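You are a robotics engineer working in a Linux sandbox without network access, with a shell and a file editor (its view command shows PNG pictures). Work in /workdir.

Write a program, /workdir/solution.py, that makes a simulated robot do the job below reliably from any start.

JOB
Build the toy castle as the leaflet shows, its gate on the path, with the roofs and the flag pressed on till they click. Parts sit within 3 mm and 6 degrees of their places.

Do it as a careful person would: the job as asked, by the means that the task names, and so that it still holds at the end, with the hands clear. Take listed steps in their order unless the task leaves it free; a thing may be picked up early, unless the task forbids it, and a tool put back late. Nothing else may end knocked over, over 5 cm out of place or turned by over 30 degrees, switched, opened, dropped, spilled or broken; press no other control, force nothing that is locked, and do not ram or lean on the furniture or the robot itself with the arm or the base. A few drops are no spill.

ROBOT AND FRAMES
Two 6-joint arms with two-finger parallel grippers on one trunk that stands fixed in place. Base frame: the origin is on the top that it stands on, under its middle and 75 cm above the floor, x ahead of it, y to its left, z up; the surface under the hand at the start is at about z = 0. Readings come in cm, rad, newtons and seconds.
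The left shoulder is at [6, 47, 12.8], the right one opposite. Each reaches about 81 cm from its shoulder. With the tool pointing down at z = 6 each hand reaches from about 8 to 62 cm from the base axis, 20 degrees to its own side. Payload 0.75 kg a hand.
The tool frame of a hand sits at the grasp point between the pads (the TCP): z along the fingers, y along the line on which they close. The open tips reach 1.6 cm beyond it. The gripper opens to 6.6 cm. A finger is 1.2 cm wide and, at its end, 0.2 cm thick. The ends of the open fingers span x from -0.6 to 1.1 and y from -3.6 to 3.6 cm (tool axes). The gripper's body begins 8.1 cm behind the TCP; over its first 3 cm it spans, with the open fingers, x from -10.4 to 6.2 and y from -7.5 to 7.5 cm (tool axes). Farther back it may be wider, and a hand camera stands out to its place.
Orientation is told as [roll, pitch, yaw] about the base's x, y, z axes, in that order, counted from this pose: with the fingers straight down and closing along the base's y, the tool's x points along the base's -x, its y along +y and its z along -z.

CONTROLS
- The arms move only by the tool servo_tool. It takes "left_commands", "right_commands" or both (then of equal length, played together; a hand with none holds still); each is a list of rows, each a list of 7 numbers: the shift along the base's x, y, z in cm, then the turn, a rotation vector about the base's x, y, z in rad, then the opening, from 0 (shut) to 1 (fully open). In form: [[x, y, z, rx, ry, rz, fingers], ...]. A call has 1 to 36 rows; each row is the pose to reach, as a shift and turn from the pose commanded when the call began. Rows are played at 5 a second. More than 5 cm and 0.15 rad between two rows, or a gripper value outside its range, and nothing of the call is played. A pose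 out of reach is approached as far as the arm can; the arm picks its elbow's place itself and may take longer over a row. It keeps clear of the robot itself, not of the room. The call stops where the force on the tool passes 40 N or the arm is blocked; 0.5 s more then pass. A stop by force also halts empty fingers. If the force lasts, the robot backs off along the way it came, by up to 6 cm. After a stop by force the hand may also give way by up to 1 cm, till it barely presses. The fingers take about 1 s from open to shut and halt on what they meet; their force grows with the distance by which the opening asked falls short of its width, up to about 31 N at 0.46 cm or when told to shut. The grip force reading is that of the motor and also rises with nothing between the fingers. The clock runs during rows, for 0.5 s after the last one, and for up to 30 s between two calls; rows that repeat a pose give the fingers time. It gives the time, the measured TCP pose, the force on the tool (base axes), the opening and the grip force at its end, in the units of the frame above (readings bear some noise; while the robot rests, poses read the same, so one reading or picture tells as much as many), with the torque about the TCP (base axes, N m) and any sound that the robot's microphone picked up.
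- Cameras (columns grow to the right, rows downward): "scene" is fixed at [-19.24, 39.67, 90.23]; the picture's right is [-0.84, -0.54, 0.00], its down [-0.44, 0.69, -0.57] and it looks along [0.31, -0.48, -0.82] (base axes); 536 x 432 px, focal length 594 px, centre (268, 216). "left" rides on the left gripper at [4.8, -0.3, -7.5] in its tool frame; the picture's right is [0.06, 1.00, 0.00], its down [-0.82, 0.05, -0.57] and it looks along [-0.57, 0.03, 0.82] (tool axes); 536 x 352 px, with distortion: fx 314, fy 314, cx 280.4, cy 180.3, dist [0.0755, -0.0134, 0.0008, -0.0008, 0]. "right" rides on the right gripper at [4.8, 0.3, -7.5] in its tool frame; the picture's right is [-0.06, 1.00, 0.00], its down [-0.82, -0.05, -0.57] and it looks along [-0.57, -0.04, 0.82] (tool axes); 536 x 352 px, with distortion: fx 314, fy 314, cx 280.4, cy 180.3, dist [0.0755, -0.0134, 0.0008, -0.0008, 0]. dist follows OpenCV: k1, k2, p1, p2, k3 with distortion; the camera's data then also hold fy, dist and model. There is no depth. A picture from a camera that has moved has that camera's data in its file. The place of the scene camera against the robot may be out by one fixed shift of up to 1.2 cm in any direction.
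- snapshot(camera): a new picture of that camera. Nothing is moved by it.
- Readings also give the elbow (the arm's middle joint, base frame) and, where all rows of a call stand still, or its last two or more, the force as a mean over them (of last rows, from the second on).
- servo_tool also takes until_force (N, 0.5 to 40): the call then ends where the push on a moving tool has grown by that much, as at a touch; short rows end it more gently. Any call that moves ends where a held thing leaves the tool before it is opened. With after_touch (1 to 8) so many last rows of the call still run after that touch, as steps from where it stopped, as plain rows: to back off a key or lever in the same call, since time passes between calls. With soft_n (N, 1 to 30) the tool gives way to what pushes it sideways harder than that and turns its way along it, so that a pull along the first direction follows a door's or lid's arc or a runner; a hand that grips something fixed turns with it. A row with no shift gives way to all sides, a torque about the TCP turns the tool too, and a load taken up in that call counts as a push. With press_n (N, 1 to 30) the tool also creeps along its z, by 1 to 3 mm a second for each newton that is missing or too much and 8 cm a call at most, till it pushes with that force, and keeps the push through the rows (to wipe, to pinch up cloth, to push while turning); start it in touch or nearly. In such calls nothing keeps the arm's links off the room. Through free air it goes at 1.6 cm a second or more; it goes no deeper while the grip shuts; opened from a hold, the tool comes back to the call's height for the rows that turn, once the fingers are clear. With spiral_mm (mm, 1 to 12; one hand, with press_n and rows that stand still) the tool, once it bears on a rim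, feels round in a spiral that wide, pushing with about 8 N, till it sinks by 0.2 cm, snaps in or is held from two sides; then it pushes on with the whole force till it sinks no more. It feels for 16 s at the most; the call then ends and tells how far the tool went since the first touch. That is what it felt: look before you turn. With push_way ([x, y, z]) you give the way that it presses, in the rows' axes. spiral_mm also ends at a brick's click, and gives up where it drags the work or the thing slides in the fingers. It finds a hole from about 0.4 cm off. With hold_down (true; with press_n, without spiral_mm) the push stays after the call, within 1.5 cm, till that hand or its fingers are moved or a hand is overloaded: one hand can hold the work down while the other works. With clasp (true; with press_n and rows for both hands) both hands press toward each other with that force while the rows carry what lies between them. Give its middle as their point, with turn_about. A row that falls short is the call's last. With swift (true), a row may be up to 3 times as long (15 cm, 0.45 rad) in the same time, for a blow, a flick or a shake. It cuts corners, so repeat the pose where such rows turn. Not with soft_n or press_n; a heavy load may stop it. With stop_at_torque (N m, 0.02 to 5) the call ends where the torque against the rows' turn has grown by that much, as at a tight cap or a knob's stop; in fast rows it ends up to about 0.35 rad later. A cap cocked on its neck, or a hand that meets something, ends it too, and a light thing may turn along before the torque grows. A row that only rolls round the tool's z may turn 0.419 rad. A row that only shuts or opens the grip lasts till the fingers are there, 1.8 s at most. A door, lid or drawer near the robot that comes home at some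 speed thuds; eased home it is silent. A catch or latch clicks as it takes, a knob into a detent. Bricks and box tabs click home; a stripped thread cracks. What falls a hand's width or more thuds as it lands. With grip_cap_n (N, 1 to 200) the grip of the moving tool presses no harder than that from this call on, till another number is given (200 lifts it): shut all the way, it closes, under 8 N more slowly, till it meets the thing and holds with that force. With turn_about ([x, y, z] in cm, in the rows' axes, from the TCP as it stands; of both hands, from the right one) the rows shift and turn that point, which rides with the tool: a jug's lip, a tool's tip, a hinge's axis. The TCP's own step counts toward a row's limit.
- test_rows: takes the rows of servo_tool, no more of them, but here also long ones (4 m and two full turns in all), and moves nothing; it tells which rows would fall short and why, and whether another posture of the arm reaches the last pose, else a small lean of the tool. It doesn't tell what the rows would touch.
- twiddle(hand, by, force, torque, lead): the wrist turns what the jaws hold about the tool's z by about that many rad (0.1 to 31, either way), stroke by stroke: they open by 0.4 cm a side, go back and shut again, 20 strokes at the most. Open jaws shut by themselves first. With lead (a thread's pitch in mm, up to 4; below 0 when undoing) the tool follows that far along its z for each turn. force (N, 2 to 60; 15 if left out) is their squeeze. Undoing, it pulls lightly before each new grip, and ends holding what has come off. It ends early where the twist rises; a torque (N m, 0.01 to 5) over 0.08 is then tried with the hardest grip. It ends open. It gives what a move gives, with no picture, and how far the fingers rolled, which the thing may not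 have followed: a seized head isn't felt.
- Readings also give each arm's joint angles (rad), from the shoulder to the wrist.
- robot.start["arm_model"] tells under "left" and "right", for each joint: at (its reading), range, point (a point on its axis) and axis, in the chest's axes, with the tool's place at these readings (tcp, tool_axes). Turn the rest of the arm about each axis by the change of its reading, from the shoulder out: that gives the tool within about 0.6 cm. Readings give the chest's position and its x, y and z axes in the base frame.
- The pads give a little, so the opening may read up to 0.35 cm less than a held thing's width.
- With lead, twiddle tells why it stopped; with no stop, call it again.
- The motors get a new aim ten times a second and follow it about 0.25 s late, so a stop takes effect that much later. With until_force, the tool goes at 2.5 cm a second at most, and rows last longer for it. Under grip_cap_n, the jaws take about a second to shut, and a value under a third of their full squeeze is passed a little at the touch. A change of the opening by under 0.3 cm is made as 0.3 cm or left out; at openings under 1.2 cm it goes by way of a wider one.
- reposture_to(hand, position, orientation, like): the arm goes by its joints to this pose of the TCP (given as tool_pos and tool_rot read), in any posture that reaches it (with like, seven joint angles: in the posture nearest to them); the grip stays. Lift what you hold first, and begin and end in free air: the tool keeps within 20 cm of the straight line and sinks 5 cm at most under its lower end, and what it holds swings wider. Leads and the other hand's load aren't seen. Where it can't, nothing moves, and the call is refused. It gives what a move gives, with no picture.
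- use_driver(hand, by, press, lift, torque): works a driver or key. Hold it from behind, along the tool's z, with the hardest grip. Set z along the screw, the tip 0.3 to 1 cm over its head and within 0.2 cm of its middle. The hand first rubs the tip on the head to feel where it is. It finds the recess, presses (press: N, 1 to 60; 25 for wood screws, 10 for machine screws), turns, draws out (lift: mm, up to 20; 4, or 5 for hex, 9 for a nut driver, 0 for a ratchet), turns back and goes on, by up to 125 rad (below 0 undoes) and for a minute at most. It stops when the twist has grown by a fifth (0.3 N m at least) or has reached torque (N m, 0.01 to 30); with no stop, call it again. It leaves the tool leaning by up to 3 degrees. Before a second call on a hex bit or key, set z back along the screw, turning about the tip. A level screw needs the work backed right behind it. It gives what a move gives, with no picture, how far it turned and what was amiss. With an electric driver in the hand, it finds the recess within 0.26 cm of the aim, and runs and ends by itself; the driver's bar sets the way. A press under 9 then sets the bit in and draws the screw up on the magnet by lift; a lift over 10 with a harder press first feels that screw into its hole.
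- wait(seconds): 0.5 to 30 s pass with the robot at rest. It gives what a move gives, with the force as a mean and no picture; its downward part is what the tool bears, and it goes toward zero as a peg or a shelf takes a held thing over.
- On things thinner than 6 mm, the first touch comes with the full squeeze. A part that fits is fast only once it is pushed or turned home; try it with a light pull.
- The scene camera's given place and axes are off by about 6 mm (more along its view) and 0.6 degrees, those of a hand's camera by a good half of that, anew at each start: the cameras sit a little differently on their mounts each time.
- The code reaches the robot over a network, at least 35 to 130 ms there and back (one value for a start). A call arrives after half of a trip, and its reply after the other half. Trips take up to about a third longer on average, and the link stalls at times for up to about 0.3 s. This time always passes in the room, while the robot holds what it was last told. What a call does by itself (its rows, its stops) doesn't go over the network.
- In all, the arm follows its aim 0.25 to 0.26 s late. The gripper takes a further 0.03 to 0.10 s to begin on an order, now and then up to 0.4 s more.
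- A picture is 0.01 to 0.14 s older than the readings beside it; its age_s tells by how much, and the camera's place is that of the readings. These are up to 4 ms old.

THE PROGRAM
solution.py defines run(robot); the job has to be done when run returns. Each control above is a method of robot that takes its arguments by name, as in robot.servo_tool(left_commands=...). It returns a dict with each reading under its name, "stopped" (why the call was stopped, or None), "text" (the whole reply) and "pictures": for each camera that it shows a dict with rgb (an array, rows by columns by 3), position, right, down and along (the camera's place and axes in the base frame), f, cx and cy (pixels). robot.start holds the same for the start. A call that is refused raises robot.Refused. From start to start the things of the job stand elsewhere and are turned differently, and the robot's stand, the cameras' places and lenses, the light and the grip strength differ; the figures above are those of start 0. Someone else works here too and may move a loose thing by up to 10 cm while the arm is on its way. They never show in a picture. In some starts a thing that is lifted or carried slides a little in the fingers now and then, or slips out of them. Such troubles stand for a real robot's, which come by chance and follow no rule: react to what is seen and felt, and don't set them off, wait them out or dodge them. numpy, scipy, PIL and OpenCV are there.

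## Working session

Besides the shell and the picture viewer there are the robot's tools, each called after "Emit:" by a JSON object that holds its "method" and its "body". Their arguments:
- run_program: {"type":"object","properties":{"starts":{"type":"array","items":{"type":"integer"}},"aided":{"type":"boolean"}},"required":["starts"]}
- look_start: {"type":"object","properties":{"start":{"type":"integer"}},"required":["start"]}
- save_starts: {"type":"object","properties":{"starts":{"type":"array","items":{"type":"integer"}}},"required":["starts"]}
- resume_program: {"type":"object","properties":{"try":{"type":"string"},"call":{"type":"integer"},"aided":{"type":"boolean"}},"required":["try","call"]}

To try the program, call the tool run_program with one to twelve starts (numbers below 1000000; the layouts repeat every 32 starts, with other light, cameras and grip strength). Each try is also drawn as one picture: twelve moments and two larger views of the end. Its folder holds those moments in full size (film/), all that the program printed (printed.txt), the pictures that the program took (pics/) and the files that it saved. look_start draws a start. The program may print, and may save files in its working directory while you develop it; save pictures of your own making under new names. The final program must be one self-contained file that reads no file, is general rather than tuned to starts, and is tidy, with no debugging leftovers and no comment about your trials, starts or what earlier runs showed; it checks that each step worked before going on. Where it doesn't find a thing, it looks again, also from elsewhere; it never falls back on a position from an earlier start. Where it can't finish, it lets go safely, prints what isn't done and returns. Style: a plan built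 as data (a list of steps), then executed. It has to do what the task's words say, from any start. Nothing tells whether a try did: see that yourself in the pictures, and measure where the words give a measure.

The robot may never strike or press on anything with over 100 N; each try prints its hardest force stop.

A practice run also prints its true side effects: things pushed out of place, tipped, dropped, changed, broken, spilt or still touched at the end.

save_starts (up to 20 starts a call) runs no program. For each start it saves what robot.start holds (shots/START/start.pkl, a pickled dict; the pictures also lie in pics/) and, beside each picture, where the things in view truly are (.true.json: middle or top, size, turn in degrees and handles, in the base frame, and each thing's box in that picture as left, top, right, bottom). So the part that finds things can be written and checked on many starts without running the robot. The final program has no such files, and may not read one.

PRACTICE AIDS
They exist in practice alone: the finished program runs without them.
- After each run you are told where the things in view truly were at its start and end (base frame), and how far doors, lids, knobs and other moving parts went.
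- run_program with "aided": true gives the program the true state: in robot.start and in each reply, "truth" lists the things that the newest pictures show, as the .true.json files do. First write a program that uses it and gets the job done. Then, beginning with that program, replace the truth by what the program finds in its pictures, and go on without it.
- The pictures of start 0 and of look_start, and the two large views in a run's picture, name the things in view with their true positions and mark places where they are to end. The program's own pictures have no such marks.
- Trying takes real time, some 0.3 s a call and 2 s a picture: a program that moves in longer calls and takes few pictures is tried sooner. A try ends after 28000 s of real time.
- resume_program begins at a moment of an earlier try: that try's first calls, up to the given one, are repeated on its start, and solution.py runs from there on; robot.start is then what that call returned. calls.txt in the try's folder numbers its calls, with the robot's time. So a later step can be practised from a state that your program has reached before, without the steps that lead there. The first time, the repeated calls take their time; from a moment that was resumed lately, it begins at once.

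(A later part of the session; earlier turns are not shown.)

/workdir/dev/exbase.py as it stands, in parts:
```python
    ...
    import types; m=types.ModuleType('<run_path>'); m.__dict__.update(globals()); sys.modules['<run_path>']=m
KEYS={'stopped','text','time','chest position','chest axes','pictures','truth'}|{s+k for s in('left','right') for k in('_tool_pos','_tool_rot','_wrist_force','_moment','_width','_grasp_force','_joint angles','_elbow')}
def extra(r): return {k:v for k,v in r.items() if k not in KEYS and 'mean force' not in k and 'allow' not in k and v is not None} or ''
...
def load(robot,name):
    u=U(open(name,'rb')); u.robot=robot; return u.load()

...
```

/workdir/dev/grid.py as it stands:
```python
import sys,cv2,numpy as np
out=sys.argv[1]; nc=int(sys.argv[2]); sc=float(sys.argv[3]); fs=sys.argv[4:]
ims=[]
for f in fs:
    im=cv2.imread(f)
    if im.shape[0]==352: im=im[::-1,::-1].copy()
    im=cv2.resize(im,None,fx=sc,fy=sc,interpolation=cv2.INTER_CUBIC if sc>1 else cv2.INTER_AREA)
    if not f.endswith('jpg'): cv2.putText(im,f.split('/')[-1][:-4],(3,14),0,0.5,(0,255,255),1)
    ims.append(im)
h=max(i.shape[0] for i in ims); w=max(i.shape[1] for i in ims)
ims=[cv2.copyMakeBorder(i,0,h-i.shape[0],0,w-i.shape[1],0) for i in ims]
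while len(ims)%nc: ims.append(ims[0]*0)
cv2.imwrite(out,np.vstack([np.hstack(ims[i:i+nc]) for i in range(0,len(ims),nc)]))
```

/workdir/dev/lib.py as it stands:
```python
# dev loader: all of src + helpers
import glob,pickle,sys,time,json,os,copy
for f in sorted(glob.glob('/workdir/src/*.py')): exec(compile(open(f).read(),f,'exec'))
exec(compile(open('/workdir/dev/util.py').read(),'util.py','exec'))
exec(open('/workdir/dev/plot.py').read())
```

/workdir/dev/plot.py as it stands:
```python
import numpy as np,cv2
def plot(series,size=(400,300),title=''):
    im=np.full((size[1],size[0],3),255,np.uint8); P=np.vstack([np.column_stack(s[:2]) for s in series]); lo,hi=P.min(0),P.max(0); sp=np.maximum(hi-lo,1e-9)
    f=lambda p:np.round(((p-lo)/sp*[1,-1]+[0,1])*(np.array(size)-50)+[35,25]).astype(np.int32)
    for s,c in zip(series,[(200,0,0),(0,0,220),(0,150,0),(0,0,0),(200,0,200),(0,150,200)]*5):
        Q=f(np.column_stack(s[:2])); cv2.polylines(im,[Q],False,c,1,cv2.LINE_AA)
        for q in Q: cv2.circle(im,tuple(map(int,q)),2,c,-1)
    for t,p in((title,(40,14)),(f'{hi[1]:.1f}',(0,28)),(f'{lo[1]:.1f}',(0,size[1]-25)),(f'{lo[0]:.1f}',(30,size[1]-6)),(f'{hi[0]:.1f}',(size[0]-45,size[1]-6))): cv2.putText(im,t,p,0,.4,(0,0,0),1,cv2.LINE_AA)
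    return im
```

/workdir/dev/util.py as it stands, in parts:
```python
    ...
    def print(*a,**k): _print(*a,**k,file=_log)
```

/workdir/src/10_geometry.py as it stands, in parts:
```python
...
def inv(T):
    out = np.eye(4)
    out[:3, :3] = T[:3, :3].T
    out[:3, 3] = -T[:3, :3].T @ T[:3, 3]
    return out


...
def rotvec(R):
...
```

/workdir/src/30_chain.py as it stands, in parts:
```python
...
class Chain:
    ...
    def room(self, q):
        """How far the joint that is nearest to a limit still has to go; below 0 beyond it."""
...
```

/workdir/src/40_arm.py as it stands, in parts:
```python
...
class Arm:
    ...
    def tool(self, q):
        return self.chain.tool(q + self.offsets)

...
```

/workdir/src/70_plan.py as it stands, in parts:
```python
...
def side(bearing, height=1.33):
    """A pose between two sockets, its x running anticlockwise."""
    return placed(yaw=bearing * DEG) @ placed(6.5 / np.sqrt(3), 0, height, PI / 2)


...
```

Emit:
{"method": "run_program", "body": {"starts": [0,2,4,5,7,25]}}

```text
start 0: the program ran to its end; ended at 1192 s after 988 calls; force stops 1, the hardest at 48 N; side effects: none; picture: runs/021_start0/film.png
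truly, at the start (base frame, cm): castle base middle [26.9, -5.2, 0.7], turned 169.0 degrees; short tower middle [33.3, 12.7, 3.9], turned -153.0 degrees; short tower middle [38.5, 38.5, 3.9], turned 137.0 degrees; tall tower middle [9.3, 2.7, 5.2], turned -165.0 degrees; castle wall middle [28.7, -27.1, 3.6], turned -86.0 degrees; castle wall middle [33.7, -26.8, 3.6], turned -86.0 degrees; gate wall middle [9.9, -22.4, 2.9], turned 79.0 degrees; portcullis middle [38.3, -36.8, 4.6], turned -86.0 degrees; tower roof middle [46.0, 26.9, 2.5], turned 130.0 degrees; tower roof middle [19.9, 16.3, 2.5], turned 117.0 degrees; tower roof middle [27.4, 27.6, 2.5], turned -93.0 degrees; toy flag middle [26.6, -39.3, 0.9], turned -105.0 degrees; leaflet middle [54.9, -13.1, 13.3], turned -86.0 degrees; slotted board middle [34.0, -30.7, 1.2], turned -86.0 degrees
truly, at the end (base frame, cm): castle base middle [27.6, -5.9, 0.7], turned 170.0 degrees; short tower middle [34.9, -1.4, 4.4], turned -160.0 degrees; short tower middle [17.2, 2.9, 3.2], turned -110.0 degrees; tall tower middle [27.9, -15.6, 3.5], turned 20.0 degrees; castle wall middle [34.1, -9.2, 1.5], turned -71.0 degrees; castle wall middle [21.8, -5.2, 1.6], turned 102.0 degrees; gate wall middle [28.3, 0.6, 4.2], turned 158.0 degrees; portcullis middle [28.3, 0.6, 5.0], turned 159.0 degrees; tower roof middle [11.6, 3.3, 2.3], turned 85.0 degrees; tower roof middle [34.9, -1.4, 10.2], turned 140.0 degrees; tower roof middle [30.1, -22.3, 3.7], turned 16.0 degrees; toy flag middle [26.3, -2.4, 1.7], turned -177.0 degrees; slotted board middle [34.4, -30.6, 1.2], turned -85.0 degrees

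start 2: the program ran to its end; ended at 1038 s after 841 calls; force stops 1, the hardest at 42 N; side effects: none; picture: runs/021_start2/film.png
truly, at the start (base frame, cm): castle base middle [30.1, -7.9, 0.7], turned -105.0 degrees; short tower middle [47.5, 17.2, 3.9], turned -1.0 degrees; short tower middle [39.6, 26.7, 3.9], turned -3.0 degrees; tall tower middle [54.8, 28.6, 5.2], turned -173.0 degrees; castle wall middle [28.4, -33.2, 3.6], turned -74.0 degrees; castle wall middle [33.2, -31.8, 3.6], turned -74.0 degrees; gate wall middle [15.1, -18.8, 2.9], turned 168.0 degrees; portcullis middle [39.8, -40.7, 4.6], turned -74.0 degrees; tower roof middle [21.2, 9.7, 2.5], turned -164.0 degrees; tower roof middle [29.2, 24.9, 2.5], turned -106.0 degrees; tower roof middle [28.7, 37.1, 2.5], turned 103.0 degrees; toy flag middle [15.7, -28.4, 0.4], turned -127.0 degrees; leaflet middle [56.4, -13.5, 13.3], turned -88.0 degrees; slotted board middle [34.3, -35.5, 1.2], turned -74.0 degrees
truly, at the end (base frame, cm): castle base middle [30.2, -7.8, 0.7], turned -105.0 degrees; short tower middle [26.4, -0.1, 4.4], turned -75.0 degrees; short tower middle [19.9, -17.9, 2.4], turned 49.0 degrees; tall tower middle [36.0, -16.0, 3.2], turned -173.0 degrees; castle wall middle [28.7, -6.6, 4.0], turned 94.0 degrees; castle wall middle [29.9, -17.7, 0.3], turned -163.0 degrees; gate wall middle [24.6, -6.8, 4.2], turned 76.0 degrees; portcullis middle [24.6, -6.8, 5.0], turned -104.0 degrees; tower roof middle [26.4, -0.1, 10.2], turned 105.0 degrees; tower roof middle [24.2, -21.7, 2.7], turned -125.0 degrees; tower roof middle [36.8, -22.9, 2.4], turned 18.0 degrees; toy flag middle [32.9, -7.7, 1.7], turned 46.0 degrees; slotted board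 middle [34.1, -35.6, 1.2], turned -74.0 degrees

start 4: the program ran to its end; ended at 946 s after 766 calls; force stops 0; side effects: none; picture: runs/021_start4/film.png
truly, at the start (base frame, cm): castle base middle [24.1, -4.9, 0.7], turned -93.0 degrees; short tower middle [36.6, 19.7, 3.9], turned -10.0 degrees; short tower middle [33.0, 9.4, 3.9], turned -179.0 degrees; tall tower middle [23.7, 16.3, 5.2], turned 114.0 degrees; castle wall middle [23.9, -31.2, 3.6], turned -95.0 degrees; castle wall middle [28.9, -31.7, 3.6], turned -95.0 degrees; gate wall middle [24.4, -19.7, 2.9], turned -27.0 degrees; portcullis middle [31.7, -42.4, 4.6], turned -95.0 degrees; tower roof middle [14.7, 14.5, 2.5], turned -110.0 degrees; tower roof middle [9.0, 22.8, 2.5], turned 89.0 degrees; tower roof middle [21.6, 32.4, 2.5], turned -132.0 degrees; toy flag middle [36.4, -18.4, 0.4], turned 72.0 degrees; leaflet middle [52.5, -14.1, 13.3], turned -89.0 degrees; slotted board middle [28.5, -35.6, 1.2], turned -95.0 degrees
truly, at the end (base frame, cm): castle base middle [24.3, -5.2, 0.7], turned -94.0 degrees; short tower middle [18.2, -11.4, 4.4], turned 56.0 degrees; short tower middle [19.1, 1.6, 4.4], turned -64.0 degrees; tall tower middle [29.9, -5.6, 5.7], turned 175.0 degrees; castle wall middle [26.7, 0.0, 1.6], turned -177.0 degrees; castle wall middle [24.0, -8.5, 4.0], turned -154.0 degrees; gate wall middle [18.6, -4.9, 4.2], turned -94.0 degrees; portcullis middle [18.6, -5.0, 5.0], turned -94.0 degrees; tower roof middle [19.1, 1.6, 10.2], turned -124.0 degrees; tower roof middle [18.2, -11.4, 10.2], turned 117.0 degrees; tower roof middle [33.8, -13.5, 1.4], turned 137.0 degrees; toy flag middle [36.4, -18.4, 0.4], turned 72.0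 degrees; leaflet middle [52.5, -14.1, 13.3], turned -89.0 degrees; slotted board middle [28.4, -35.6, 1.2], turned -96.0 degrees

start 5: the program ran to its end; ended at 1288 s after 1007 calls; force stops 3, the hardest at 65 N; side effects: none; picture: runs/021_start5/film.png
truly, at the start (base frame, cm): castle base middle [25.8, -5.4, 0.7], turned 147.0 degrees; short tower middle [30.7, 38.1, 3.9], turned -171.0 degrees; short tower middle [13.8, 35.6, 3.9], turned -177.0 degrees; tall tower middle [34.6, 19.8, 5.2], turned 133.0 degrees; castle wall middle [29.8, -29.9, 3.6], turned -102.0 degrees; castle wall middle [34.7, -30.9, 3.6], turned -102.0 degrees; gate wall middle [10.6, -10.6, 2.9], turned -155.0 degrees; portcullis middle [36.3, -41.9, 4.6], turned -102.0 degrees; tower roof middle [28.2, 30.1, 2.5], turned 54.0 degrees; tower roof middle [42.5, 37.7, 2.5], turned -108.0 degrees; tower roof middle [26.7, 19.8, 2.5], turned 98.0 degrees; toy flag middle [31.5, -18.5, 0.4], turned 10.0 degrees; slotted board middle [33.9, -34.7, 1.2], turned -102.0 degrees; leaflet middle [56.9, 1.0, 13.3], turned -76.0 degrees
truly, at the end (base frame, cm): castle base middle [25.7, -5.6, 0.7], turned 147.0 degrees; short tower middle [35.3, -2.7, 5.1], turned 171.0 degrees; short tower middle [24.4, 4.2, 5.1], turned -59.0 degrees; tall tower middle [22.7, -10.3, 5.7], turned 58.0 degrees; castle wall middle [28.5, -6.9, 5.0], turned -148.0 degrees; castle wall middle [23.3, -3.6, 5.0], turned 82.0 degrees; gate wall middle [29.8, 0.7, 4.8], turned 148.0 degrees; portcullis middle [29.7, 0.5, 4.4], turned -32.0 degrees; tower roof middle [35.6, 17.2, 2.5], turned 117.0 degrees; tower roof middle [36.9, -0.1, 9.9], turned -60.0 degrees; tower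 roof middle [26.7, 19.8, 2.5], turned 98.0 degrees; toy flag middle [31.5, -18.5, 0.4], turned 10.0 degrees; slotted board middle [31.9, -35.7, 1.2], turned -88.0 degrees

start 7: the program ran to its end; ended at 840 s after 643 calls; force stops 0; side effects: keep roof is still touched; picture: runs/021_start7/film.png
truly, at the start (base frame, cm): castle base middle [26.8, 1.8, 0.7], turned 103.0 degrees; short tower middle [47.5, 30.3, 3.9], turned 22.0 degrees; short tower middle [40.1, 42.9, 3.9], turned -75.0 degrees; tall tower middle [17.0, 37.6, 5.2], turned -121.0 degrees; castle wall middle [25.3, -19.5, 3.6], turned -90.0 degrees; castle wall middle [30.3, -19.5, 3.6], turned -90.0 degrees; gate wall middle [18.1, -31.2, 2.9], turned -100.0 degrees; portcullis middle [34.2, -29.9, 4.6], turned -90.0 degrees; tower roof middle [37.4, 24.9, 2.5], turned -73.0 degrees; tower roof middle [18.1, 18.9, 2.5], turned -65.0 degrees; tower roof middle [33.8, 34.3, 2.5], turned 71.0 degrees; toy flag middle [48.0, -33.6, 0.4], turned -80.0 degrees; slotted board middle [30.3, -23.4, 1.2], turned -90.0 degrees; leaflet middle [54.1, -3.6, 13.3], turned -96.0 degrees
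truly, at the end (base frame, cm): castle base middle [24.7, -1.9, 0.7], turned 107.0 degrees; short tower middle [32.0, -6.5, 4.4], turned 137.0 degrees; short tower middle [28.2, 6.0, 4.4], turned -104.0 degrees; tall tower middle [19.3, -3.6, 5.7], turned 17.0 degrees; castle wall middle [25.7, -5.0, 4.0], turned -13.0 degrees; castle wall middle [23.7, 1.2, 4.0], turned -133.0 degrees; gate wall middle [30.1, -0.3, 4.2], turned 108.0 degrees; portcullis middle [30.2, -0.4, 5.0], turned -72.0 degrees; tower roof middle [28.8, 44.1, 30.4], turned -128.0 degrees; tower roof middle [32.0, -6.5, 10.2], turned 17.0 degrees; tower roof middle [33.8, 34.3, 2.5], turned 71.0 degrees; toy flag middle [48.0, -33.6, 0.4], turned -80.0 degrees; slotted board middle [30.3, -23.5, 1.2], turned -89.0 degrees

start 25: the program ran to its end; ended at 1432 s after 1368 calls; force stops 0; side effects: keep roof is still touched; picture: runs/021_start25/film.png
truly, at the start (base frame, cm): castle base middle [21.8, -5.0, 0.7], turned 116.0 degrees; short tower middle [40.7, 35.7, 3.9], turned 75.0 degrees; short tower middle [28.3, 38.2, 3.9], turned -139.0 degrees; tall tower middle [38.1, 12.1, 5.2], turned 171.0 degrees; castle wall middle [25.6, -31.5, 3.6], turned -85.0 degrees; castle wall middle [30.6, -31.0, 3.6], turned -85.0 degrees; gate wall middle [40.8, -13.8, 2.9], turned -9.0 degrees; portcullis middle [35.3, -41.1, 4.6], turned -85.0 degrees; tower roof middle [26.1, 17.3, 2.5], turned -36.0 degrees; tower roof middle [42.1, 24.2, 2.5], turned -49.0 degrees; tower roof middle [14.2, 22.7, 2.5], turned -25.0 degrees; toy flag middle [14.4, -23.9, 0.4], turned -116.0 degrees; leaflet middle [57.6, -4.8, 13.3], turned -91.0 degrees; slotted board middle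 [30.9, -34.9, 1.2], turned -85.0 degrees
truly, at the end (base frame, cm): castle base middle [21.7, -6.1, 0.7], turned 118.0 degrees; short tower middle [29.8, -9.2, 4.4], turned 149.0 degrees; short tower middle [23.7, 2.3, 4.4], turned -91.0 degrees; tall tower middle [16.8, -8.8, 5.7], turned 27.0 degrees; castle wall middle [23.3, -9.0, 4.0], turned -2.0 degrees; castle wall middle [20.3, -3.2, 4.0], turned 58.0 degrees; gate wall middle [26.8, -3.5, 4.2], turned -63.0 degrees; portcullis middle [26.8, -3.4, 5.0], turned -63.0 degrees; tower roof middle [29.8, -9.2, 10.2], turned -30.0 degrees; tower roof middle [23.7, 2.3, 10.2], turned -151.0 degrees; tower roof middle [28.1, 44.3, 31.5], turned -5.0 degrees; toy flag middle [14.4, -23.9, 0.4], turned -116.0 degrees; slotted board middle [30.7, -35.0, 1.2], turned -85.0 degrees
```

```bash
cd /workdir; cat > dev/lg.sh <<'E'
#!/bin/bash
# lg.sh RUN START FROM_REGEX [N]
grep -v '^      \|sighting' runs/$1_start$2/log.txt | awk "/$3/{p=1} p" | sed 's/  */ /g; s/np.float64//g; s/the commanded pose is now the measured one//' | cut -c1-${5:-170} | head -${4:-80}
E
chmod +x dev/lg.sh; dev/lg.sh 021 0 '===== (left|right) roof' 90
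```

```text
===== left roof pick left 1.3 [ 0.31 0.55 1.88 83.33 -144.33 10.97]
 [58] t781 spot 0.64 0.73 [-0.07 -0.19 0.2 0.2 -0.13 0.04]
 [59] t784 spot 0.53 0.67 [ 0.02 -0. 0.01 0.02 0.02 -0.02]
 gripped 5.12 5.2 [-0.05 0.03 0.16 -0.29 0.03 -0.45] 31.1
 put 0.1 0.0
 [60] t804 watch [0.64 0.8 0.7 ] [-0.17 0.05 -0.16 0.06 0.05 0.38]
 sunk 0.14 False
 pressed 16 [34.216 -1.064 9.563] 17.9 5.12 False
 pressed 20 [34.263 -1.167 9.559] 21.2 5.12 False
 reply left 828.7 {'heard': 'snap'}
 pressed 24 [34.26 -1.344 9.379] 25.8 5.12 True
 [62] t833 seated left roof 0.57 0.06 [-0.01 -0.04 -0.01 0.07 -0.61 -0.15]
SAVED 9 t 832.6 cpu 41 things 14
===== right roof pick left 1.0 [ 0.29 0.5 1.69 83.33 -144.33 10.97]
 [64] t841 spot 0.76 0.8 [-0.07 0.06 0.14 0.04 -0.24 -0.01]
 [65] t844 spot 0.59 0.7 [-0.01 -0. -0.04 -0.19 0.13 0.03]
 gripped 5.12 5.2 [ 0.02 0.02 0.05 0.47 -0.11 0.16] 31.1
 put 0.3 0.0
 [66] t861 watch [0.78 0.81 0.72] [-0.22 0.09 0.01 -3.15 0.44 -0.41]
 reply left 863.9 {'heard': 'snap'}
 sunk -0.18 True
 [68] t872 seated right roof 0.34 0.32 [ 0.23 0.07 0.28 -0.46 -2.08 1.47]
 [70] t890 seated right roof 0.02 0.35 [ 0.23 0.1 0.3 -0.57 -2.12 1.59]
SAVED 10 t 890.4 cpu 44 things 14
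===== red roof pick left 2.1 [ 0.97 -0. 1.67 -0. -150. -0. ]
 [73] t898 spot 0.86 0.85 [ 0.01 -0.03 0.1 -0.11 -0.02 0.01]
 [74] t901 spot 0.88 0.84 [ 0.03 0.02 -0.01 -0.01 0.01 -0.07]
 gripped 5.12 5.2 [-0.09 -0.02 0.03 0.42 -0.49 0.22] 30.6
 reply left 912.9 {'stops so far': '1, the hardest at 48 N', 'stopped in row 4 (left hand)': 'the force on the tool passed its limit at 48 N (the readings are from after 
Setback: the left arm was stopped: stopped in row 4 (left hand): the force on the tool passed its limit at 48 N (the readings are from after the stop); 
 reply left 914.2 {'stops so far': '1, the hardest at 48 N'}
 reply left 915.6 {'stops so far': '1, the hardest at 48 N'}
 reply right 916.8 {'stops so far': '1, the hardest at 48 N'}
 reply right 921.3 {'stops so far': '1, the hardest at 48 N'}
 reply right 926.0 {'stops so far': '1, the hardest at 48 N'}
 reply right 928.2 {'stops so far': '1, the hardest at 48 N'}
 note [27. -6.] 0.38 lead 16 base [ 27.2 -4.35 0. -0.54 -0.04 169.93] views 3
 reply right 930.9 {'stops so far': '1, the hardest at 48 N'}
 note [ 33. -31.] 0.84 lead 16 board [ 32.94 -31.22 -0.1 -0.87 -0.23 -86.26] views 4
SAVED 11 t 930.9 cpu 45 things 14
 put 0.8 0.0
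 reply right 935.4 {'stops so far': '1, the hardest at 48 N'}
 reply left 939.0 {'stops so far': '1, the hardest at 48 N'}
 reply right 942.8 {'stops so far': '1, the hardest at 48 N'}
 [75] t943 watch [0.84 0.52 0.83] [ 0.05 0.22 0.11 -0.15 1.64 -0.7 ]
 reply left 944.7 {'stops so far': '1, the hardest at 48 N'}
 reply left 945.5 {'stops so far': '1, the hardest at 48 N'}
 reply left 946.4 {'stops so far': '1, the hardest at 48 N'}
 reply left 947.2 {'stops so far': '1, the hardest at 48 N'}
 reply left 948.0 {'stops so far': '1, the hardest at 48 N'}
 reply left 948.8 {'stops so far': '1, the hardest at 48 N'}
 reply left 949.6 {'stops so far': '1, the hardest at 48 N'}
 reply left 950.5 {'stops so far': '1, the hardest at 48 N'}
 reply left 951.3 {'stops so far': '1, the hardest at 48 N'}
 reply left 952.1 {'stops so far': '1, the hardest at 48 N'}
 reply left 952.9 {'stops so far': '1, the hardest at 48 N'}
 reply left 953.8 {'stops so far': '1, the hardest at 48 N'}
 reply left 954.6 {'stops so far': '1, the hardest at 48 N'}
 reply left 955.4 {'stops so far': '1, the hardest at 48 N'}
 reply left 956.2 {'stops so far': '1, the hardest at 48 N'}
 reply left 957.0 {'stops so far': '1, the hardest at 48 N'}
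 reply left 957.9 {'stops so far': '1, the hardest at 48 N'}
 reply left 958.7 {'stops so far': '1, the hardest at 48 N'}
 reply left 959.5 {'stops so far': '1, the hardest at 48 N'}
 reply left 960.4 {'stops so far': '1, the hardest at 48 N'}
 reply left 961.2 {'stops so far': '1, the hardest at 48 N'}
 reply left 962.0 {'stops so far': '1, the hardest at 48 N'}
 reply left 962.9 {'stops so far': '1, the hardest at 48 N'}
 sunk 0.2 False
 reply left 965.1 {'heard': 'snap', 'stops so far': '1, the hardest at 48 N'}
 pressed 16 [ 25.888 -11.017 11.871] 18.7 5.12 True
 reply left 965.9 {'stops so far': '1, the hardest at 48 N'}
 reply left 967.3 {'stops so far': '1, the hardest at 48 N'}
 reply left 968.7 {'stops so far': '1, the hardest at 48 N'}
 [77] t969 seated red roof 0.85 0.11 [-0.03 0.08 0.06 -0.03 -0.12 0.41]
SAVED 12 t 968.7 cpu 47 things 14
===== flag pick right 7.7 [ 0.06 1.24 1.62 51.74 -67.42 87.87]
 reply left 975.2 {'stops so far': '1, the hardest at 48 N'}
 reply right 977.4 {'stops so far': '1, the hardest at 48 N'}
 [79] t977 spot 0.84 0.84 [ 0.34 0.19 -0.08 0.33 -2.5 0.07]
 reply right 979.3 {'stops so far': '1, the hardest at 48 N'}
 reply right 980.5 {'stops so far': '1, the hardest at 48 N'}
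 [80] t980 spot 0.89 0.87 [-0.02 0.09 0.07 1.18 0.08 1.94]
 reply right 982.1 {'stops so far': '1, the hardest at 48 N'}
 reply right 983.1 {'stops so far': '1, the hardest at 48 N'}
 reply right 984.0 {'stops so far': '1, the hardest at 48 N'}
 reply right 984.8 {'stops so far': '1, the hardest at 48 N'}
 reply right 985.6 {'stops so far': '1, the hardest at 48 N'}
 reply right 986.4 {'stops so far': '1, the hardest at 48 N'}
 reply right 987.2 {'stops so far': '1, the hardest at 48 N'}
```

```bash
cd /workdir && dev/lg.sh 021 2 '===== red roof' 45; echo; dev/lg.sh 021 4 '===== red roof' 30
```

```text
===== red roof pick left 7.4 [ 0.12 -0.22 2. 90. 155.88 0. ]
 [58] t753 spot 0.77 0.81 [-0.08 0.11 0.03 -0.37 0.04 0.35]
 reply left 755.7 {'stops so far': '1, the hardest at 42 N', 'stopped in row 4 (left hand)': 'the force on the tool passed its limit at 42 N (the readings are from after 
 reply left 756.8 {'stops so far': '1, the hardest at 42 N'}
 reply left 758.8 {'stops so far': '1, the hardest at 42 N'}
Setback: the left arm was stopped: stopped in row 4 (left hand): the force on the tool passed its limit at 42 N (the readings are from after the stop); 
 reply left 760.0 {'stops so far': '1, the hardest at 42 N'}
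 reply right 761.1 {'stops so far': '1, the hardest at 42 N'}
 reply left 763.6 {'stops so far': '1, the hardest at 42 N'}
 reply right 767.9 {'stops so far': '1, the hardest at 42 N'}
 reply right 772.3 {'stops so far': '1, the hardest at 42 N'}
 reply left 774.2 {'stops so far': '1, the hardest at 42 N'}
 reply left 775.9 {'stops so far': '1, the hardest at 42 N'}
 reply left 778.3 {'stops so far': '1, the hardest at 42 N'}
 note [28. 38.] 0.75 lead inf red roof [28.76 37.19 -0.06 -0.29 -0.05 42.83] views 4
SAVED 10 t 778.3 cpu 48 things 14
===== red roof pick left 2.1 [ -0.27 -0.46 1.92 -76.37 132.27 20.46]
 reply left 782.5 {'stops so far': '1, the hardest at 42 N'}
 [59] t782 spot 0.81 0.83 [ 0.02 0.07 -0.08 -0.87 -0.03 0.19]
 reply left 784.2 {'stops so far': '1, the hardest at 42 N'}
 reply left 785.3 {'stops so far': '1, the hardest at 42 N'}
 [60] t785 spot 0.67 0.75 [ 0.02 -0.07 0.03 -0.2 0.14 0.07]
 reply left 786.6 {'stops so far': '1, the hardest at 42 N'}
 reply left 787.4 {'stops so far': '1, the hardest at 42 N'}
 reply left 788.1 {'stops so far': '1, the hardest at 42 N'}
 reply left 788.9 {'stops so far': '1, the hardest at 42 N'}
 reply left 789.6 {'stops so far': '1, the hardest at 42 N'}
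 reply left 790.4 {'stops so far': '1, the hardest at 42 N'}
 reply left 791.1 {'stops so far': '1, the hardest at 42 N'}
 reply left 791.9 {'stops so far': '1, the hardest at 42 N'}
 reply left 792.6 {'stops so far': '1, the hardest at 42 N'}
 reply left 794.0 {'stops so far': '1, the hardest at 42 N'}
 gripped 5.12 5.2 [-0.03 -0.02 0. -0. -0.15 0.26] 30.9
 reply left 795.5 {'stops so far': '1, the hardest at 42 N'}
 put 0.7 0.0
 reply left 801.3 {'stops so far': '1, the hardest at 42 N'}
 reply right 805.6 {'stops so far': '1, the hardest at 42 N'}
 [61] t806 watch [0.79 0.82 0.88] [ 0.26 -0.22 -0.09 0.56 -0.28 -0.1 ]
 reply left 807.4 {'stops so far': '1, the hardest at 42 N'}
 reply left 808.1 {'stops so far': '1, the hardest at 42 N'}
 reply left 808.9 {'stops so far': '1, the hardest at 42 N'}
 reply left 809.6 {'stops so far': '1, the hardest at 42 N'}
 reply left 810.4 {'stops so far': '1, the hardest at 42 N'}
 reply left 811.2 {'stops so far': '1, the hardest at 42 N'}
 reply left 811.9 {'stops so far': '1, the hardest at 42 N'}

===== red roof pick left 1.7 [ 0.15 -0. 2.01 -178.46 0. 23.49]
 [56] t736 spot 0.81 0.83 [-0.06 -0.02 -0.04 -0.18 -0.68 0.56]
 [57] t739 spot 0.67 0.75 [ 0.07 0.03 0.03 0.12 -0.34 -0.11]
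 gripped 5.12 5.2 [-0.11 0.01 -0.01 0.09 0.38 0.01] 32.7
 put 0.7 0.0
 [58] t754 watch [0.68 0.83 0.85] [ 0.18 -0.15 0.09 2.4 0.77 0.01]
 sunk 0.45 False
 blocked at 0.45
 [60] t773 watch [0.44 0.76 0.75] [-0.02 0.02 0.19 2.76 0.92 -1.85]
 blocked at 0.66
 [62] t787 watch [0.75 0.76 0.81] [-0.02 -0.21 -0.14 0.11 -0.81 1.09]
 blocked at 0.56
 [64] t795 watch [0.75 0.75 0.81] [-0.06 -0.13 -0.04 -1.15 -0.93 -0.02]
 blocked at 0.52
 [66] t816 watch [0.76 0.82 0.83] [ 0.08 0.24 0.21 -3.13 -0.82 -0.42]
 blocked at 0.69
Setback: the red roof does not go in
 note [24. -5.] 0.63 lead inf base [ 22.59 -5.81 -0.02 0.03 0.43 -93.4 ] views 3
SAVED 10 t 842.5 cpu 39 things 14
 put 1.3 0.0
 [68] t847 watch [0.71 0.6 0.58] [-0.33 -0.04 -0.36 -2.87 -1.49 1.26]
 sunk 0.23 False
 pressed 16 [29.88 -6.266 12.52 ] 20.0 5.12 False
 pressed 20 [29.994 -6.394 12.278] 24.3 5.12 False
 pressed 24 [30.061 -6.531 12.235] 26.5 5.12 False
 pressed 28 [30.182 -6.822 12.169] 33.5 5.12 False
 pressed 20 [30.103 -6.523 11.273] 19.5 4.32 False
 pressed 24 [30.29 -6.852 11.255] 28.9 4.32 False
 pressed 28 [30.41 -7.12 11.226] 33.3 4.32 False
 pressed 30 [30.532 -7.336 11.131] 34.6 4.31 False
```

```bash
cd /workdir && sed -i "s/grep -v '^      \\\\|sighting'/grep -v \"^      \\\\|sighting\\\\|reply.*{'stops so far': '[^']*'}\"/" dev/lg.sh && sed -i "s/'pictures','truth'}/'pictures','truth','stops so far'}/" dev/exbase.py && dev/lg.sh 021 0 '===== flag' 60; awk '/===== right roof/,/SAVED 10/' runs/021_start0/log.txt | cut -c1-100 | tail -22; rm -f view/a.png; R=runs/021_start0; python3 dev/grid.py view/a.png 4 0.8 $R/im06[0-3].jpg $R/im06[6-9].jpg $R/im07[0-2].jpg $R/im075.jpg
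```

```text
===== flag pick right 7.7 [ 0.06 1.24 1.62 51.74 -67.42 87.87]
 [79] t977 spot 0.84 0.84 [ 0.34 0.19 -0.08 0.33 -2.5 0.07]
 [80] t980 spot 0.89 0.87 [-0.02 0.09 0.07 1.18 0.08 1.94]
 gripped 0.38 0.48 [ 0.04 -0.02 0.11 -0.64 -0.05 -0.59] 30.8
 handover 5.6 [ 0.95 0. 5. 0. -135. 0. ] [ 26.02 8.05 19.97 -51.62 -63.23 -120.18]
 [81] t1002 spot 0.42 0.55 [ 0.35 0.16 -0.3 3.91 -0.8 1.37]
 [82] t1006 spot 0.52 0.63 [-0.1 -0.11 -0.15 0.02 0.26 2.23]
 gripped 0.38 0.48 [ 0.08 -0.08 0.29 0.46 0.32 0.09] 31.3
 put 1.2 0.0
 [83] t1038 watch [0.59 0.72 0.79] [ 0.23 -0.01 -0.11 -0.15 -1.01 1.96]
 blocked at 0.64
 [85] t1051 watch [0.65 0.71 0.83] [-0.24 -0.09 -0.01 -0.5 -0.68 2.97]
 sunk 0.01 False
 pressed 16 [ 25.962 -11.05 19.398] 18.6 0.38 False
 pressed 20 [ 25.995 -11.2 19.381] 23.2 0.38 False
 pressed 24 [ 26.016 -11.2 18.717] 24.3 0.38 False
 pressed 28 [ 25.976 -10.866 12.88 ] 2.9 0.35 False
 [87] t1070 seated flag 0.02 0.08 [-0.03 0.07 0. -0.03 0.04 0.07]
 [89] t1088 seated flag 0.01 0.08 [-0.02 0.07 0.01 -0.01 0.02 0.05]
Setback: the flag does not sit right
 note [27. -6.] 0.39 lead inf base [ 27.15 -4.45 -0.08 -0.17 0.48 169.86] views 3
 note [ 33. -31.] 0.85 lead inf board [ 33.4 -31.06 0.01 0.26 -0.2 -85.6 ] views 3
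 note [26. -4.] 0.85 lead inf flag [ 26.48 -0.03 1.89 -0.78 128.13 -120.19] views 3
SAVED 13 t 1099.0 cpu 53 things 14
Setback: there is no part for the flag, or no grip leads to its place
 note [ 33. -31.] 0.78 lead inf board [ 33.5 -31.05 0.04 -0.14 0.25 -85.48] views 2
 note [27. -6.] 0.37 lead 63 base [ 27.21 -4.41 -0.09 -0.06 0.64 169.71] views 3
SAVED 14 t 1110.7 cpu 55 things 14
Setback: there is no part for the flag, or no grip leads to its place
 note [ 33. -31.] 0.84 lead 141 board [ 33.36 -31.1 -0.04 -0.07 -0.14 -85.49] views 3
 note [27. -6.] 0.38 lead 36 base [ 27.14 -4.42 -0.05 0.12 0.7 169.83] views 4
SAVED 15 t 1122.8 cpu 57 things 14
Setback: there is no part for the flag, or no grip leads to its place
 note [ 33. -31.] 0.85 lead 83 board [ 33.31 -31.06 -0.05 -0.14 -0.44 -85.57] views 3
 note [27. -6.] 0.35 lead 27 base [ 27.14 -4.43 -0.01 -0.47 0.41 169.96] views 4
SAVED 16 t 1135.0 cpu 59 things 14
Setback: there is no part for the flag, or no grip leads to its place
 note [ 33. -31.] 0.69 lead inf board [ 33.43 -31.04 0.01 -0.2 -0.47 -85.65] views 2
 note [27. -6.] 0.36 lead 41 base [ 27.16 -4.48 0.02 0.87 1.51 170.1 ] views 3
SAVED 17 t 1144.5 cpu 60 things 14
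Setback: there is no part for the flag, or no grip leads to its place
 note [ 33. -31.] 0.78 lead inf board [ 33.44 -31. -0.05 0.43 0.23 -85.7 ] views 2
 note [27. -6.] 0.32 lead 47 base [ 27.18 -4.4 -0.02 0.09 0.33 169.9 ] views 3
SAVED 18 t 1154.9 cpu 62 things 14
Setback: there is no part for the flag, or no grip leads to its place
 note [ 33. -31.] 0.83 lead inf board [ 33.36 -31.03 0.05 -0. -0.12 -85.55] views 2
 note [27. -6.] 0.34 lead 43 base [ 27.14 -4.44 -0.08 -0.04 0.37 169.7 ] views 3
SAVED 19 t 1166.4 cpu 64 things 14
Setback: there is no part for the flag, or no grip leads to its place
 note [ 33. -31.] 0.79 lead inf board [ 33.44 -31.04 -0.03 -0.11 -0.45 -85.68] views 2
 note [27. -6.] 0.34 lead 48 base [ 27.17 -4.45 -0.06 -0.2 0.5 169.84] views 3
SAVED 20 t 1176.7 cpu 66 things 14
Setback: there is no part for the flag, or no grip leads to its place
 note [ 33. -31.] 0.83 lead inf board [ 33.4 -31.14 -0.03 0.18 -0.31 -85.77] views 2
 note [27. -6.] 0.36 lead 53 base [ 27.18 -4.49 -0.09 0.23 0.78 169.67] views 3
Not done: flag
   [65] t844 spot 0.59 0.7 [-0.01 -0.   -0.04 -0.19  0.13  0.03]
        1.4   9.8 z  -3.5 b 0.0 P  0.8/ 0.8 [33.  7.  3.]
       -0.3   5.0 z  -2.3 b 0.0 P -0.9/ 0.8 [14.  7. -3.]
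       -2.7   0.6 z  -1.6 b 0.0 P -4.4/ 0.8 [ 6. 10. -4.]
       -1.6   0.1 z   1.6 b 0.4 P -6.0/ 0.8 [ 4.  5. -4.]
        1.0  -0.9 z   4.1 b 3.1 P -3.6/ 0.8 [ 1. -3. -4.]
        2.1  -1.2 z   4.5 b 6.3 P -1.1/ 0.8 [ 0. -6. -4.]
        0.9  -0.8 z   1.1 b 5.9 P  2.3/ 2.3 [-1. -9. -3.]
       -0.2  -0.3 z  -0.4 b 7.4 P  2.7/ 2.7 [-1. -9. -1.]
   gripped 5.12 5.2 [ 0.02  0.02  0.05  0.47 -0.11  0.16] 31.1
  put 0.3 0.0
   [66] t861 watch [0.78 0.81 0.72] [-0.22  0.09  0.01 -3.15  0.44 -0.41]
   reply left 863.9 {'heard': 'snap'}
        0.4   1.5 z  -5.7 b 0.0 P 15.1/15.1 [ 21. -27.  -3.]
        0.4   0.8 z  -5.8 b 0.1 P 18.4/15.1 [13. -5. -2.]
        0.4   0.8 z  -5.8 b 0.4 P 18.5/15.1 [12. -4. -3.]
        0.4   0.3 z  13.4 b 1.7 P 26.5/15.1 [ 5.  5. -2.]
        0.2  -0.3 z  13.2 b 3.9 P 27.1/15.1 [ 2.  5. -2.]
   sunk -0.18 True
   [68] t872 seated right roof 0.34 0.32 [ 0.23  0.07  0.28 -0.46 -2.08  1.47]
   [70] t890 seated right roof 0.02 0.35 [ 0.23  0.1   0.3  -0.57 -2.12  1.59]
SAVED 10 t 890.4 cpu 44 things 14
```

View /workdir/view/a.png

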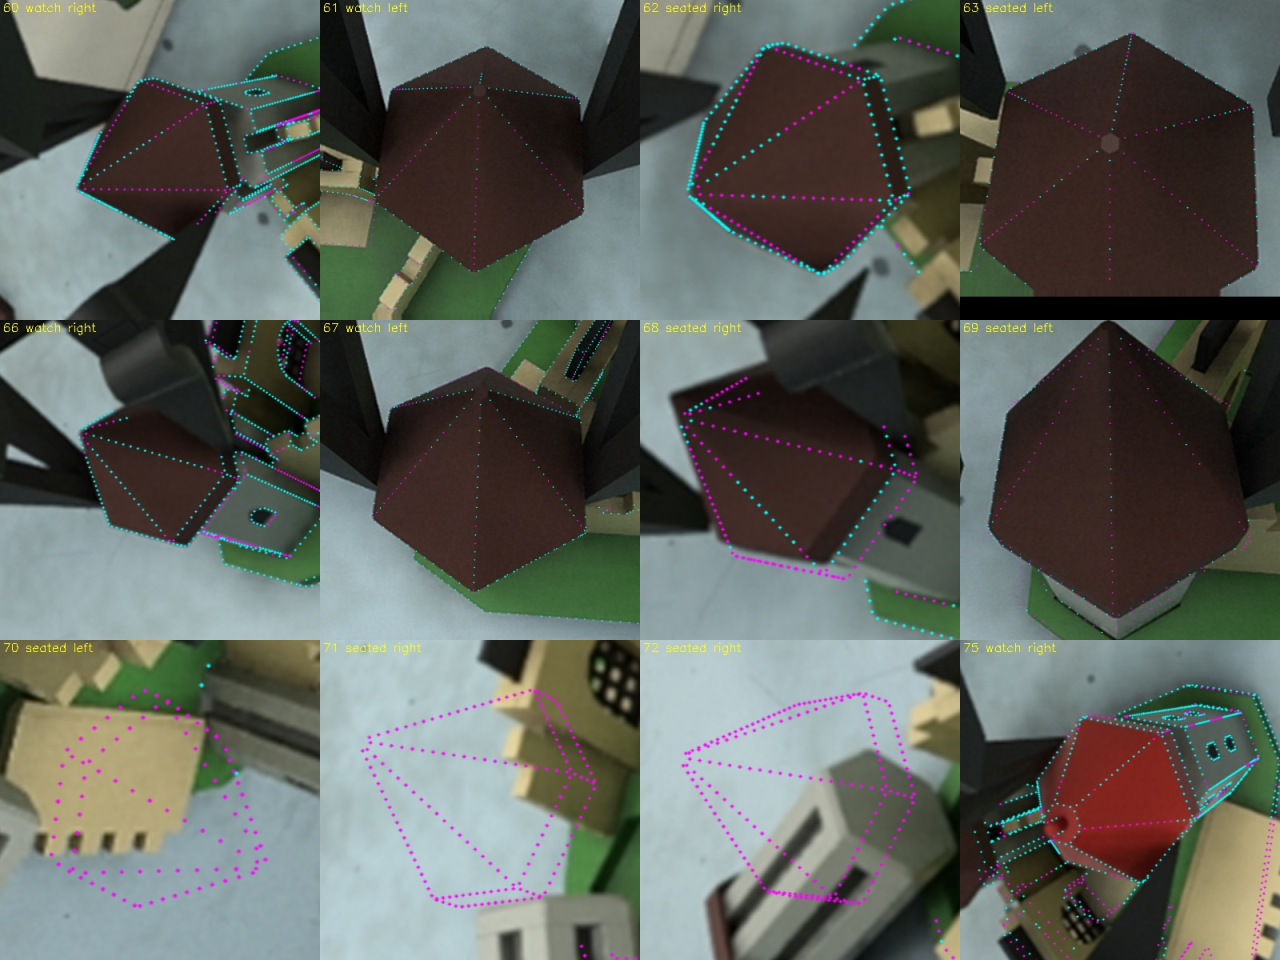

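```bash
cd /workdir && cat > dev/ld.py <<'E'
exec(open('/workdir/dev/lib.py').read()); exec(open('/workdir/dev/exbase.py').read())
import re
def last(run,st,n=None):
    fs=sorted(glob.glob(f'/workdir/runs/{run}_start{st}/s[0-9]*.pkl'),key=lambda f:int(re.findall(r's(\d+)\.pkl',f)[0]))
    return load(None,fs[-1] if n is None else fs[n])
E
cat > dev/t34.py <<'E'
exec(open('/workdir/dev/ld.py').read())
for st in (0,2,4,5,7,25):
    b=last('021',st)
    for arm in b.room.arms:
        rows=[]
        for was,path,ahead,q,done,t,held in arm.lags:
            if not done or t>650: continue
            prev=was if len(path)<2 else path[-2]; way=np.clip((path[-1]-prev)/.0015,-1,1); dist=np.abs(path[-1]-was)
            sag=arm.lag(path[-1],0); fr=arm.lag(path[-1],way)-sag
            rows.append((sag,fr,ahead-q,dist))
        sag,fr,lag,dist=np.array(rows).transpose(1,0,2)*1000; out=''
        for j in range(6):
            m=dist[:,j]>25; A=np.c_[sag[m,j],fr[m,j],np.ones(m.sum())]; 
            x=np.linalg.solve(A.T@A+np.diag([5,5,.1]),A.T@lag[m,j]+np.array([5,5,0])); r0=lag[m,j]-sag[m,j]-fr[m,j]
            out+=f' | {x[0]:.1f} {x[1]:.1f} {x[2]:4.1f} {np.sqrt((r0**2).mean()):4.1f}>{(lag[m,j]-A@x).std():3.1f}'
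        print(st,arm.side[0],out)
b=last('021',0); arm=b.room.arms[0]
for was,path,ahead,q,done,t,held in arm.lags:
    if 790<t<1000: A,B=arm.chain.tool(path[-1]),arm.chain.tool(q); print(t,done,(B[:3,3]-A[:3,3]).round(1),(rotvec(B@inv(A))*1000).round(),((q-path[-1])*1000).round())
E
python3 dev/t34.py
```

```text
0 l  | 1.0 1.8  4.9  9.1>7.3 | 1.5 1.2  9.2  7.3>6.3 | 3.3 0.9  1.6 11.9>9.7 | 0.4 0.7 -3.6  8.0>7.3 | 0.1 0.6  4.7  9.5>7.8 | 1.0 2.0  3.5 11.5>10.5
0 r  | 1.0 1.0 -1.7  5.2>4.9 | 1.2 1.0  0.3  6.1>5.5 | 0.2 1.0 -7.4  8.5>7.3 | -0.0 1.8 -4.0 13.4>12.2 | -0.2 1.7  3.4  8.2>6.6 | 1.0 1.7  2.9 14.3>13.7
2 l  | 1.0 1.1  1.1  5.0>4.9 | 1.5 1.1  7.2  6.2>5.1 | -0.9 0.9 -10.7 10.4>9.7 | -0.2 1.7 -3.6  6.7>5.8 | 2.6 1.4  3.3  7.7>7.1 | 1.0 1.4  0.8  8.2>8.1
2 r  | 1.0 1.4 -3.6  6.6>5.4 | 1.6 1.1  9.4  5.8>4.5 | 2.3 0.9 -2.5  9.5>6.3 | 0.5 1.1  2.9  5.2>4.5 | 1.2 1.6  7.9 10.2>6.4 | 1.0 1.3 -3.6  7.2>6.2
4 l  | 1.0 1.8  4.4  9.1>7.6 | 1.4 1.1  6.2  8.1>7.7 | 5.1 1.5  9.0 12.2>10.1 | -0.8 0.6 -3.5  8.7>7.1 | 0.2 1.6  4.4  9.4>8.0 | 1.0 2.1 -1.8 11.3>10.6
4 r  | 1.0 1.1 -1.7  6.5>6.3 | 1.4 1.1  4.8  6.6>5.6 | 3.4 1.1  1.3  9.5>5.9 | 0.4 1.3  0.6  6.3>6.2 | 2.0 1.7  8.0  9.1>5.1 | 1.0 1.1 -0.0  9.0>9.0
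5 l  | 1.0 1.3  1.3  6.0>5.8 | 0.9 1.0 -2.2  5.9>5.7 | 3.9 1.1  3.4 10.1>6.8 | 0.7 0.8 -0.9  5.2>5.1 | -0.3 1.3  3.4  7.9>6.4 | 1.0 1.5 -0.6  8.4>8.2
5 r  | 1.0 1.1  1.2  4.2>3.9 | 0.8 0.9 -4.2  4.5>4.2 | 1.2 1.1 -5.8  8.3>5.0 | 0.0 0.9 -0.5  6.3>5.3 | 1.4 2.6  3.4  7.9>5.7 | 1.0 2.2  3.3  8.2>6.6
7 l  | 1.0 1.3  1.8  6.1>5.8 | 1.5 1.1  3.8 11.9>10.4 | -4.2 1.3 -26.6 20.9>18.9 | 0.9 -0.1 -1.6  6.1>5.3 | 2.9 4.5 15.0 37.1>32.7 | 1.0 1.8  0.7  7.7>7.2
7 r  | 1.0 1.0  1.4  3.0>2.7 | 0.8 1.0 -6.5  5.6>4.9 | 2.0 1.4 -1.6  9.0>6.9 | 0.4 0.2 -1.2  5.5>4.5 | 2.2 1.7  5.3  8.1>6.5 | 1.0 1.6  3.6  7.1>5.7
25 l  | 1.0 1.5  2.5  6.2>5.4 | 1.1 1.0  0.5  6.3>6.1 | 4.6 1.3  6.0  9.6>6.4 | -1.2 0.0 -0.8  8.5>6.2 | -1.0 1.4  4.0  8.6>7.0 | 1.0 3.0 -3.3 10.5>8.0
25 r  | 1.0 1.3 -2.8  5.7>4.8 | 1.4 1.1  6.6  6.5>5.7 | 1.1 1.1 -3.4  8.1>7.1 | 0.9 0.9  3.6  9.3>8.6 | 0.4 1.5  3.5  7.0>5.9 | 1.0 1.2 -3.9  8.3>7.3
795.4 True [-0.1  0.1 -0.5] [1. 7. 3.] [  2.  10.   8. -11. -12.   9.]
798.2 True [ 0.1  0.1 -0.3] [-2.  7. -2.] [ 6.  5.  2. -9. -3. 10.]
805.6 True [ 0.3 -0.   0.2] [-5.  2.  2.] [  6.   4. -13.  -6.   7.   4.]
832.6 True [-0.1  0.7 -3.8] [60. 22. -5.] [  1.  49.  35.  14. -21.   7.]
840.7 True [-0.2  0.8 -4.3] [ 67.  21. -10.] [-10.  56.  56.  53. -68.  -4.]
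842.5 True [-0.1  0.8 -4.1] [ 70.  17. -14.] [-11.  72.  24.  62. -60. -15.]
843.8 True [ 0.3  0.6 -3.2] [ 60.  -8. -11.] [-11.  59.  12.  61. -63. -19.]
854.8 True [ 0.   0.4 -2.9] [ 56. -10. -11.] [-17.  47.  22.  57. -64. -22.]
858.0 True [-0.1  0.4 -2.5] [ 25. -46. -11.] [-20.   7.  68.  51. -73.  -7.]
863.1 True [-0.1  0.1 -1.2] [  1. -51.  -9.] [-20.  -9.  52.  47. -64. -13.]
871.5 True [-0.3  0.7 -3.7] [ 49. -39.  -9.] [-23.  24.  85.  55. -80. -18.]
879.9 True [-0.2  0.6 -3.9] [ 50. -49.  14.] [  -8.    0.   98.   48. -101.   77.]
882.9 True [-0.4  0.7 -3.8] [ 32. -63.  12.] [ -15.  -92.  201.   49. -165.  -17.]
887.3 True [-0.3  0.7 -3.7] [ 28. -62.  14.] [ -12.  -88.  198.   45. -165.  -16.]
898.3 True [ 0.3  0.5 -3.7] [ 51. -41. -21.] [ -20.   47.   59.   55. -125.   11.]
899.9 True [-0.1  0.4 -4. ] [ 54. -32. -23.] [ -26.   72.   45.   46. -132.    0.]
901.4 True [ 0.6  0.7 -2.9] [ 42. -72. -33.] [ -15.   40.   36.   58. -127.   12.]
912.9 False [-0.2 -0.  -2.8] [ 14. -27.  -9.] [ -18.   51.   38.    4. -109.   20.]
915.6 True [ 0.1  0.  -0.3] [-2.  7.  1.] [ 5. 12. -0. -4. -4.  8.]
939.0 True [ 0.1  0.1 -0.4] [-3.  1.  1.] [  4.  -3.  21.  -6. -19.   9.]
944.7 True [ 0.1  0.1 -0.3] [-5.  0. -2.] [  3.  -5.  20.  -7. -17.  10.]
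968.7 True [-0.   0.5 -3.7] [61. 12. -9.] [ -0.  47.  27.  11. -11.  11.]
975.2 True [-0.2  0.3 -3.4] [ 14. -59.  11.] [ -12.  -79.  182.   30. -159.  -17.]
```

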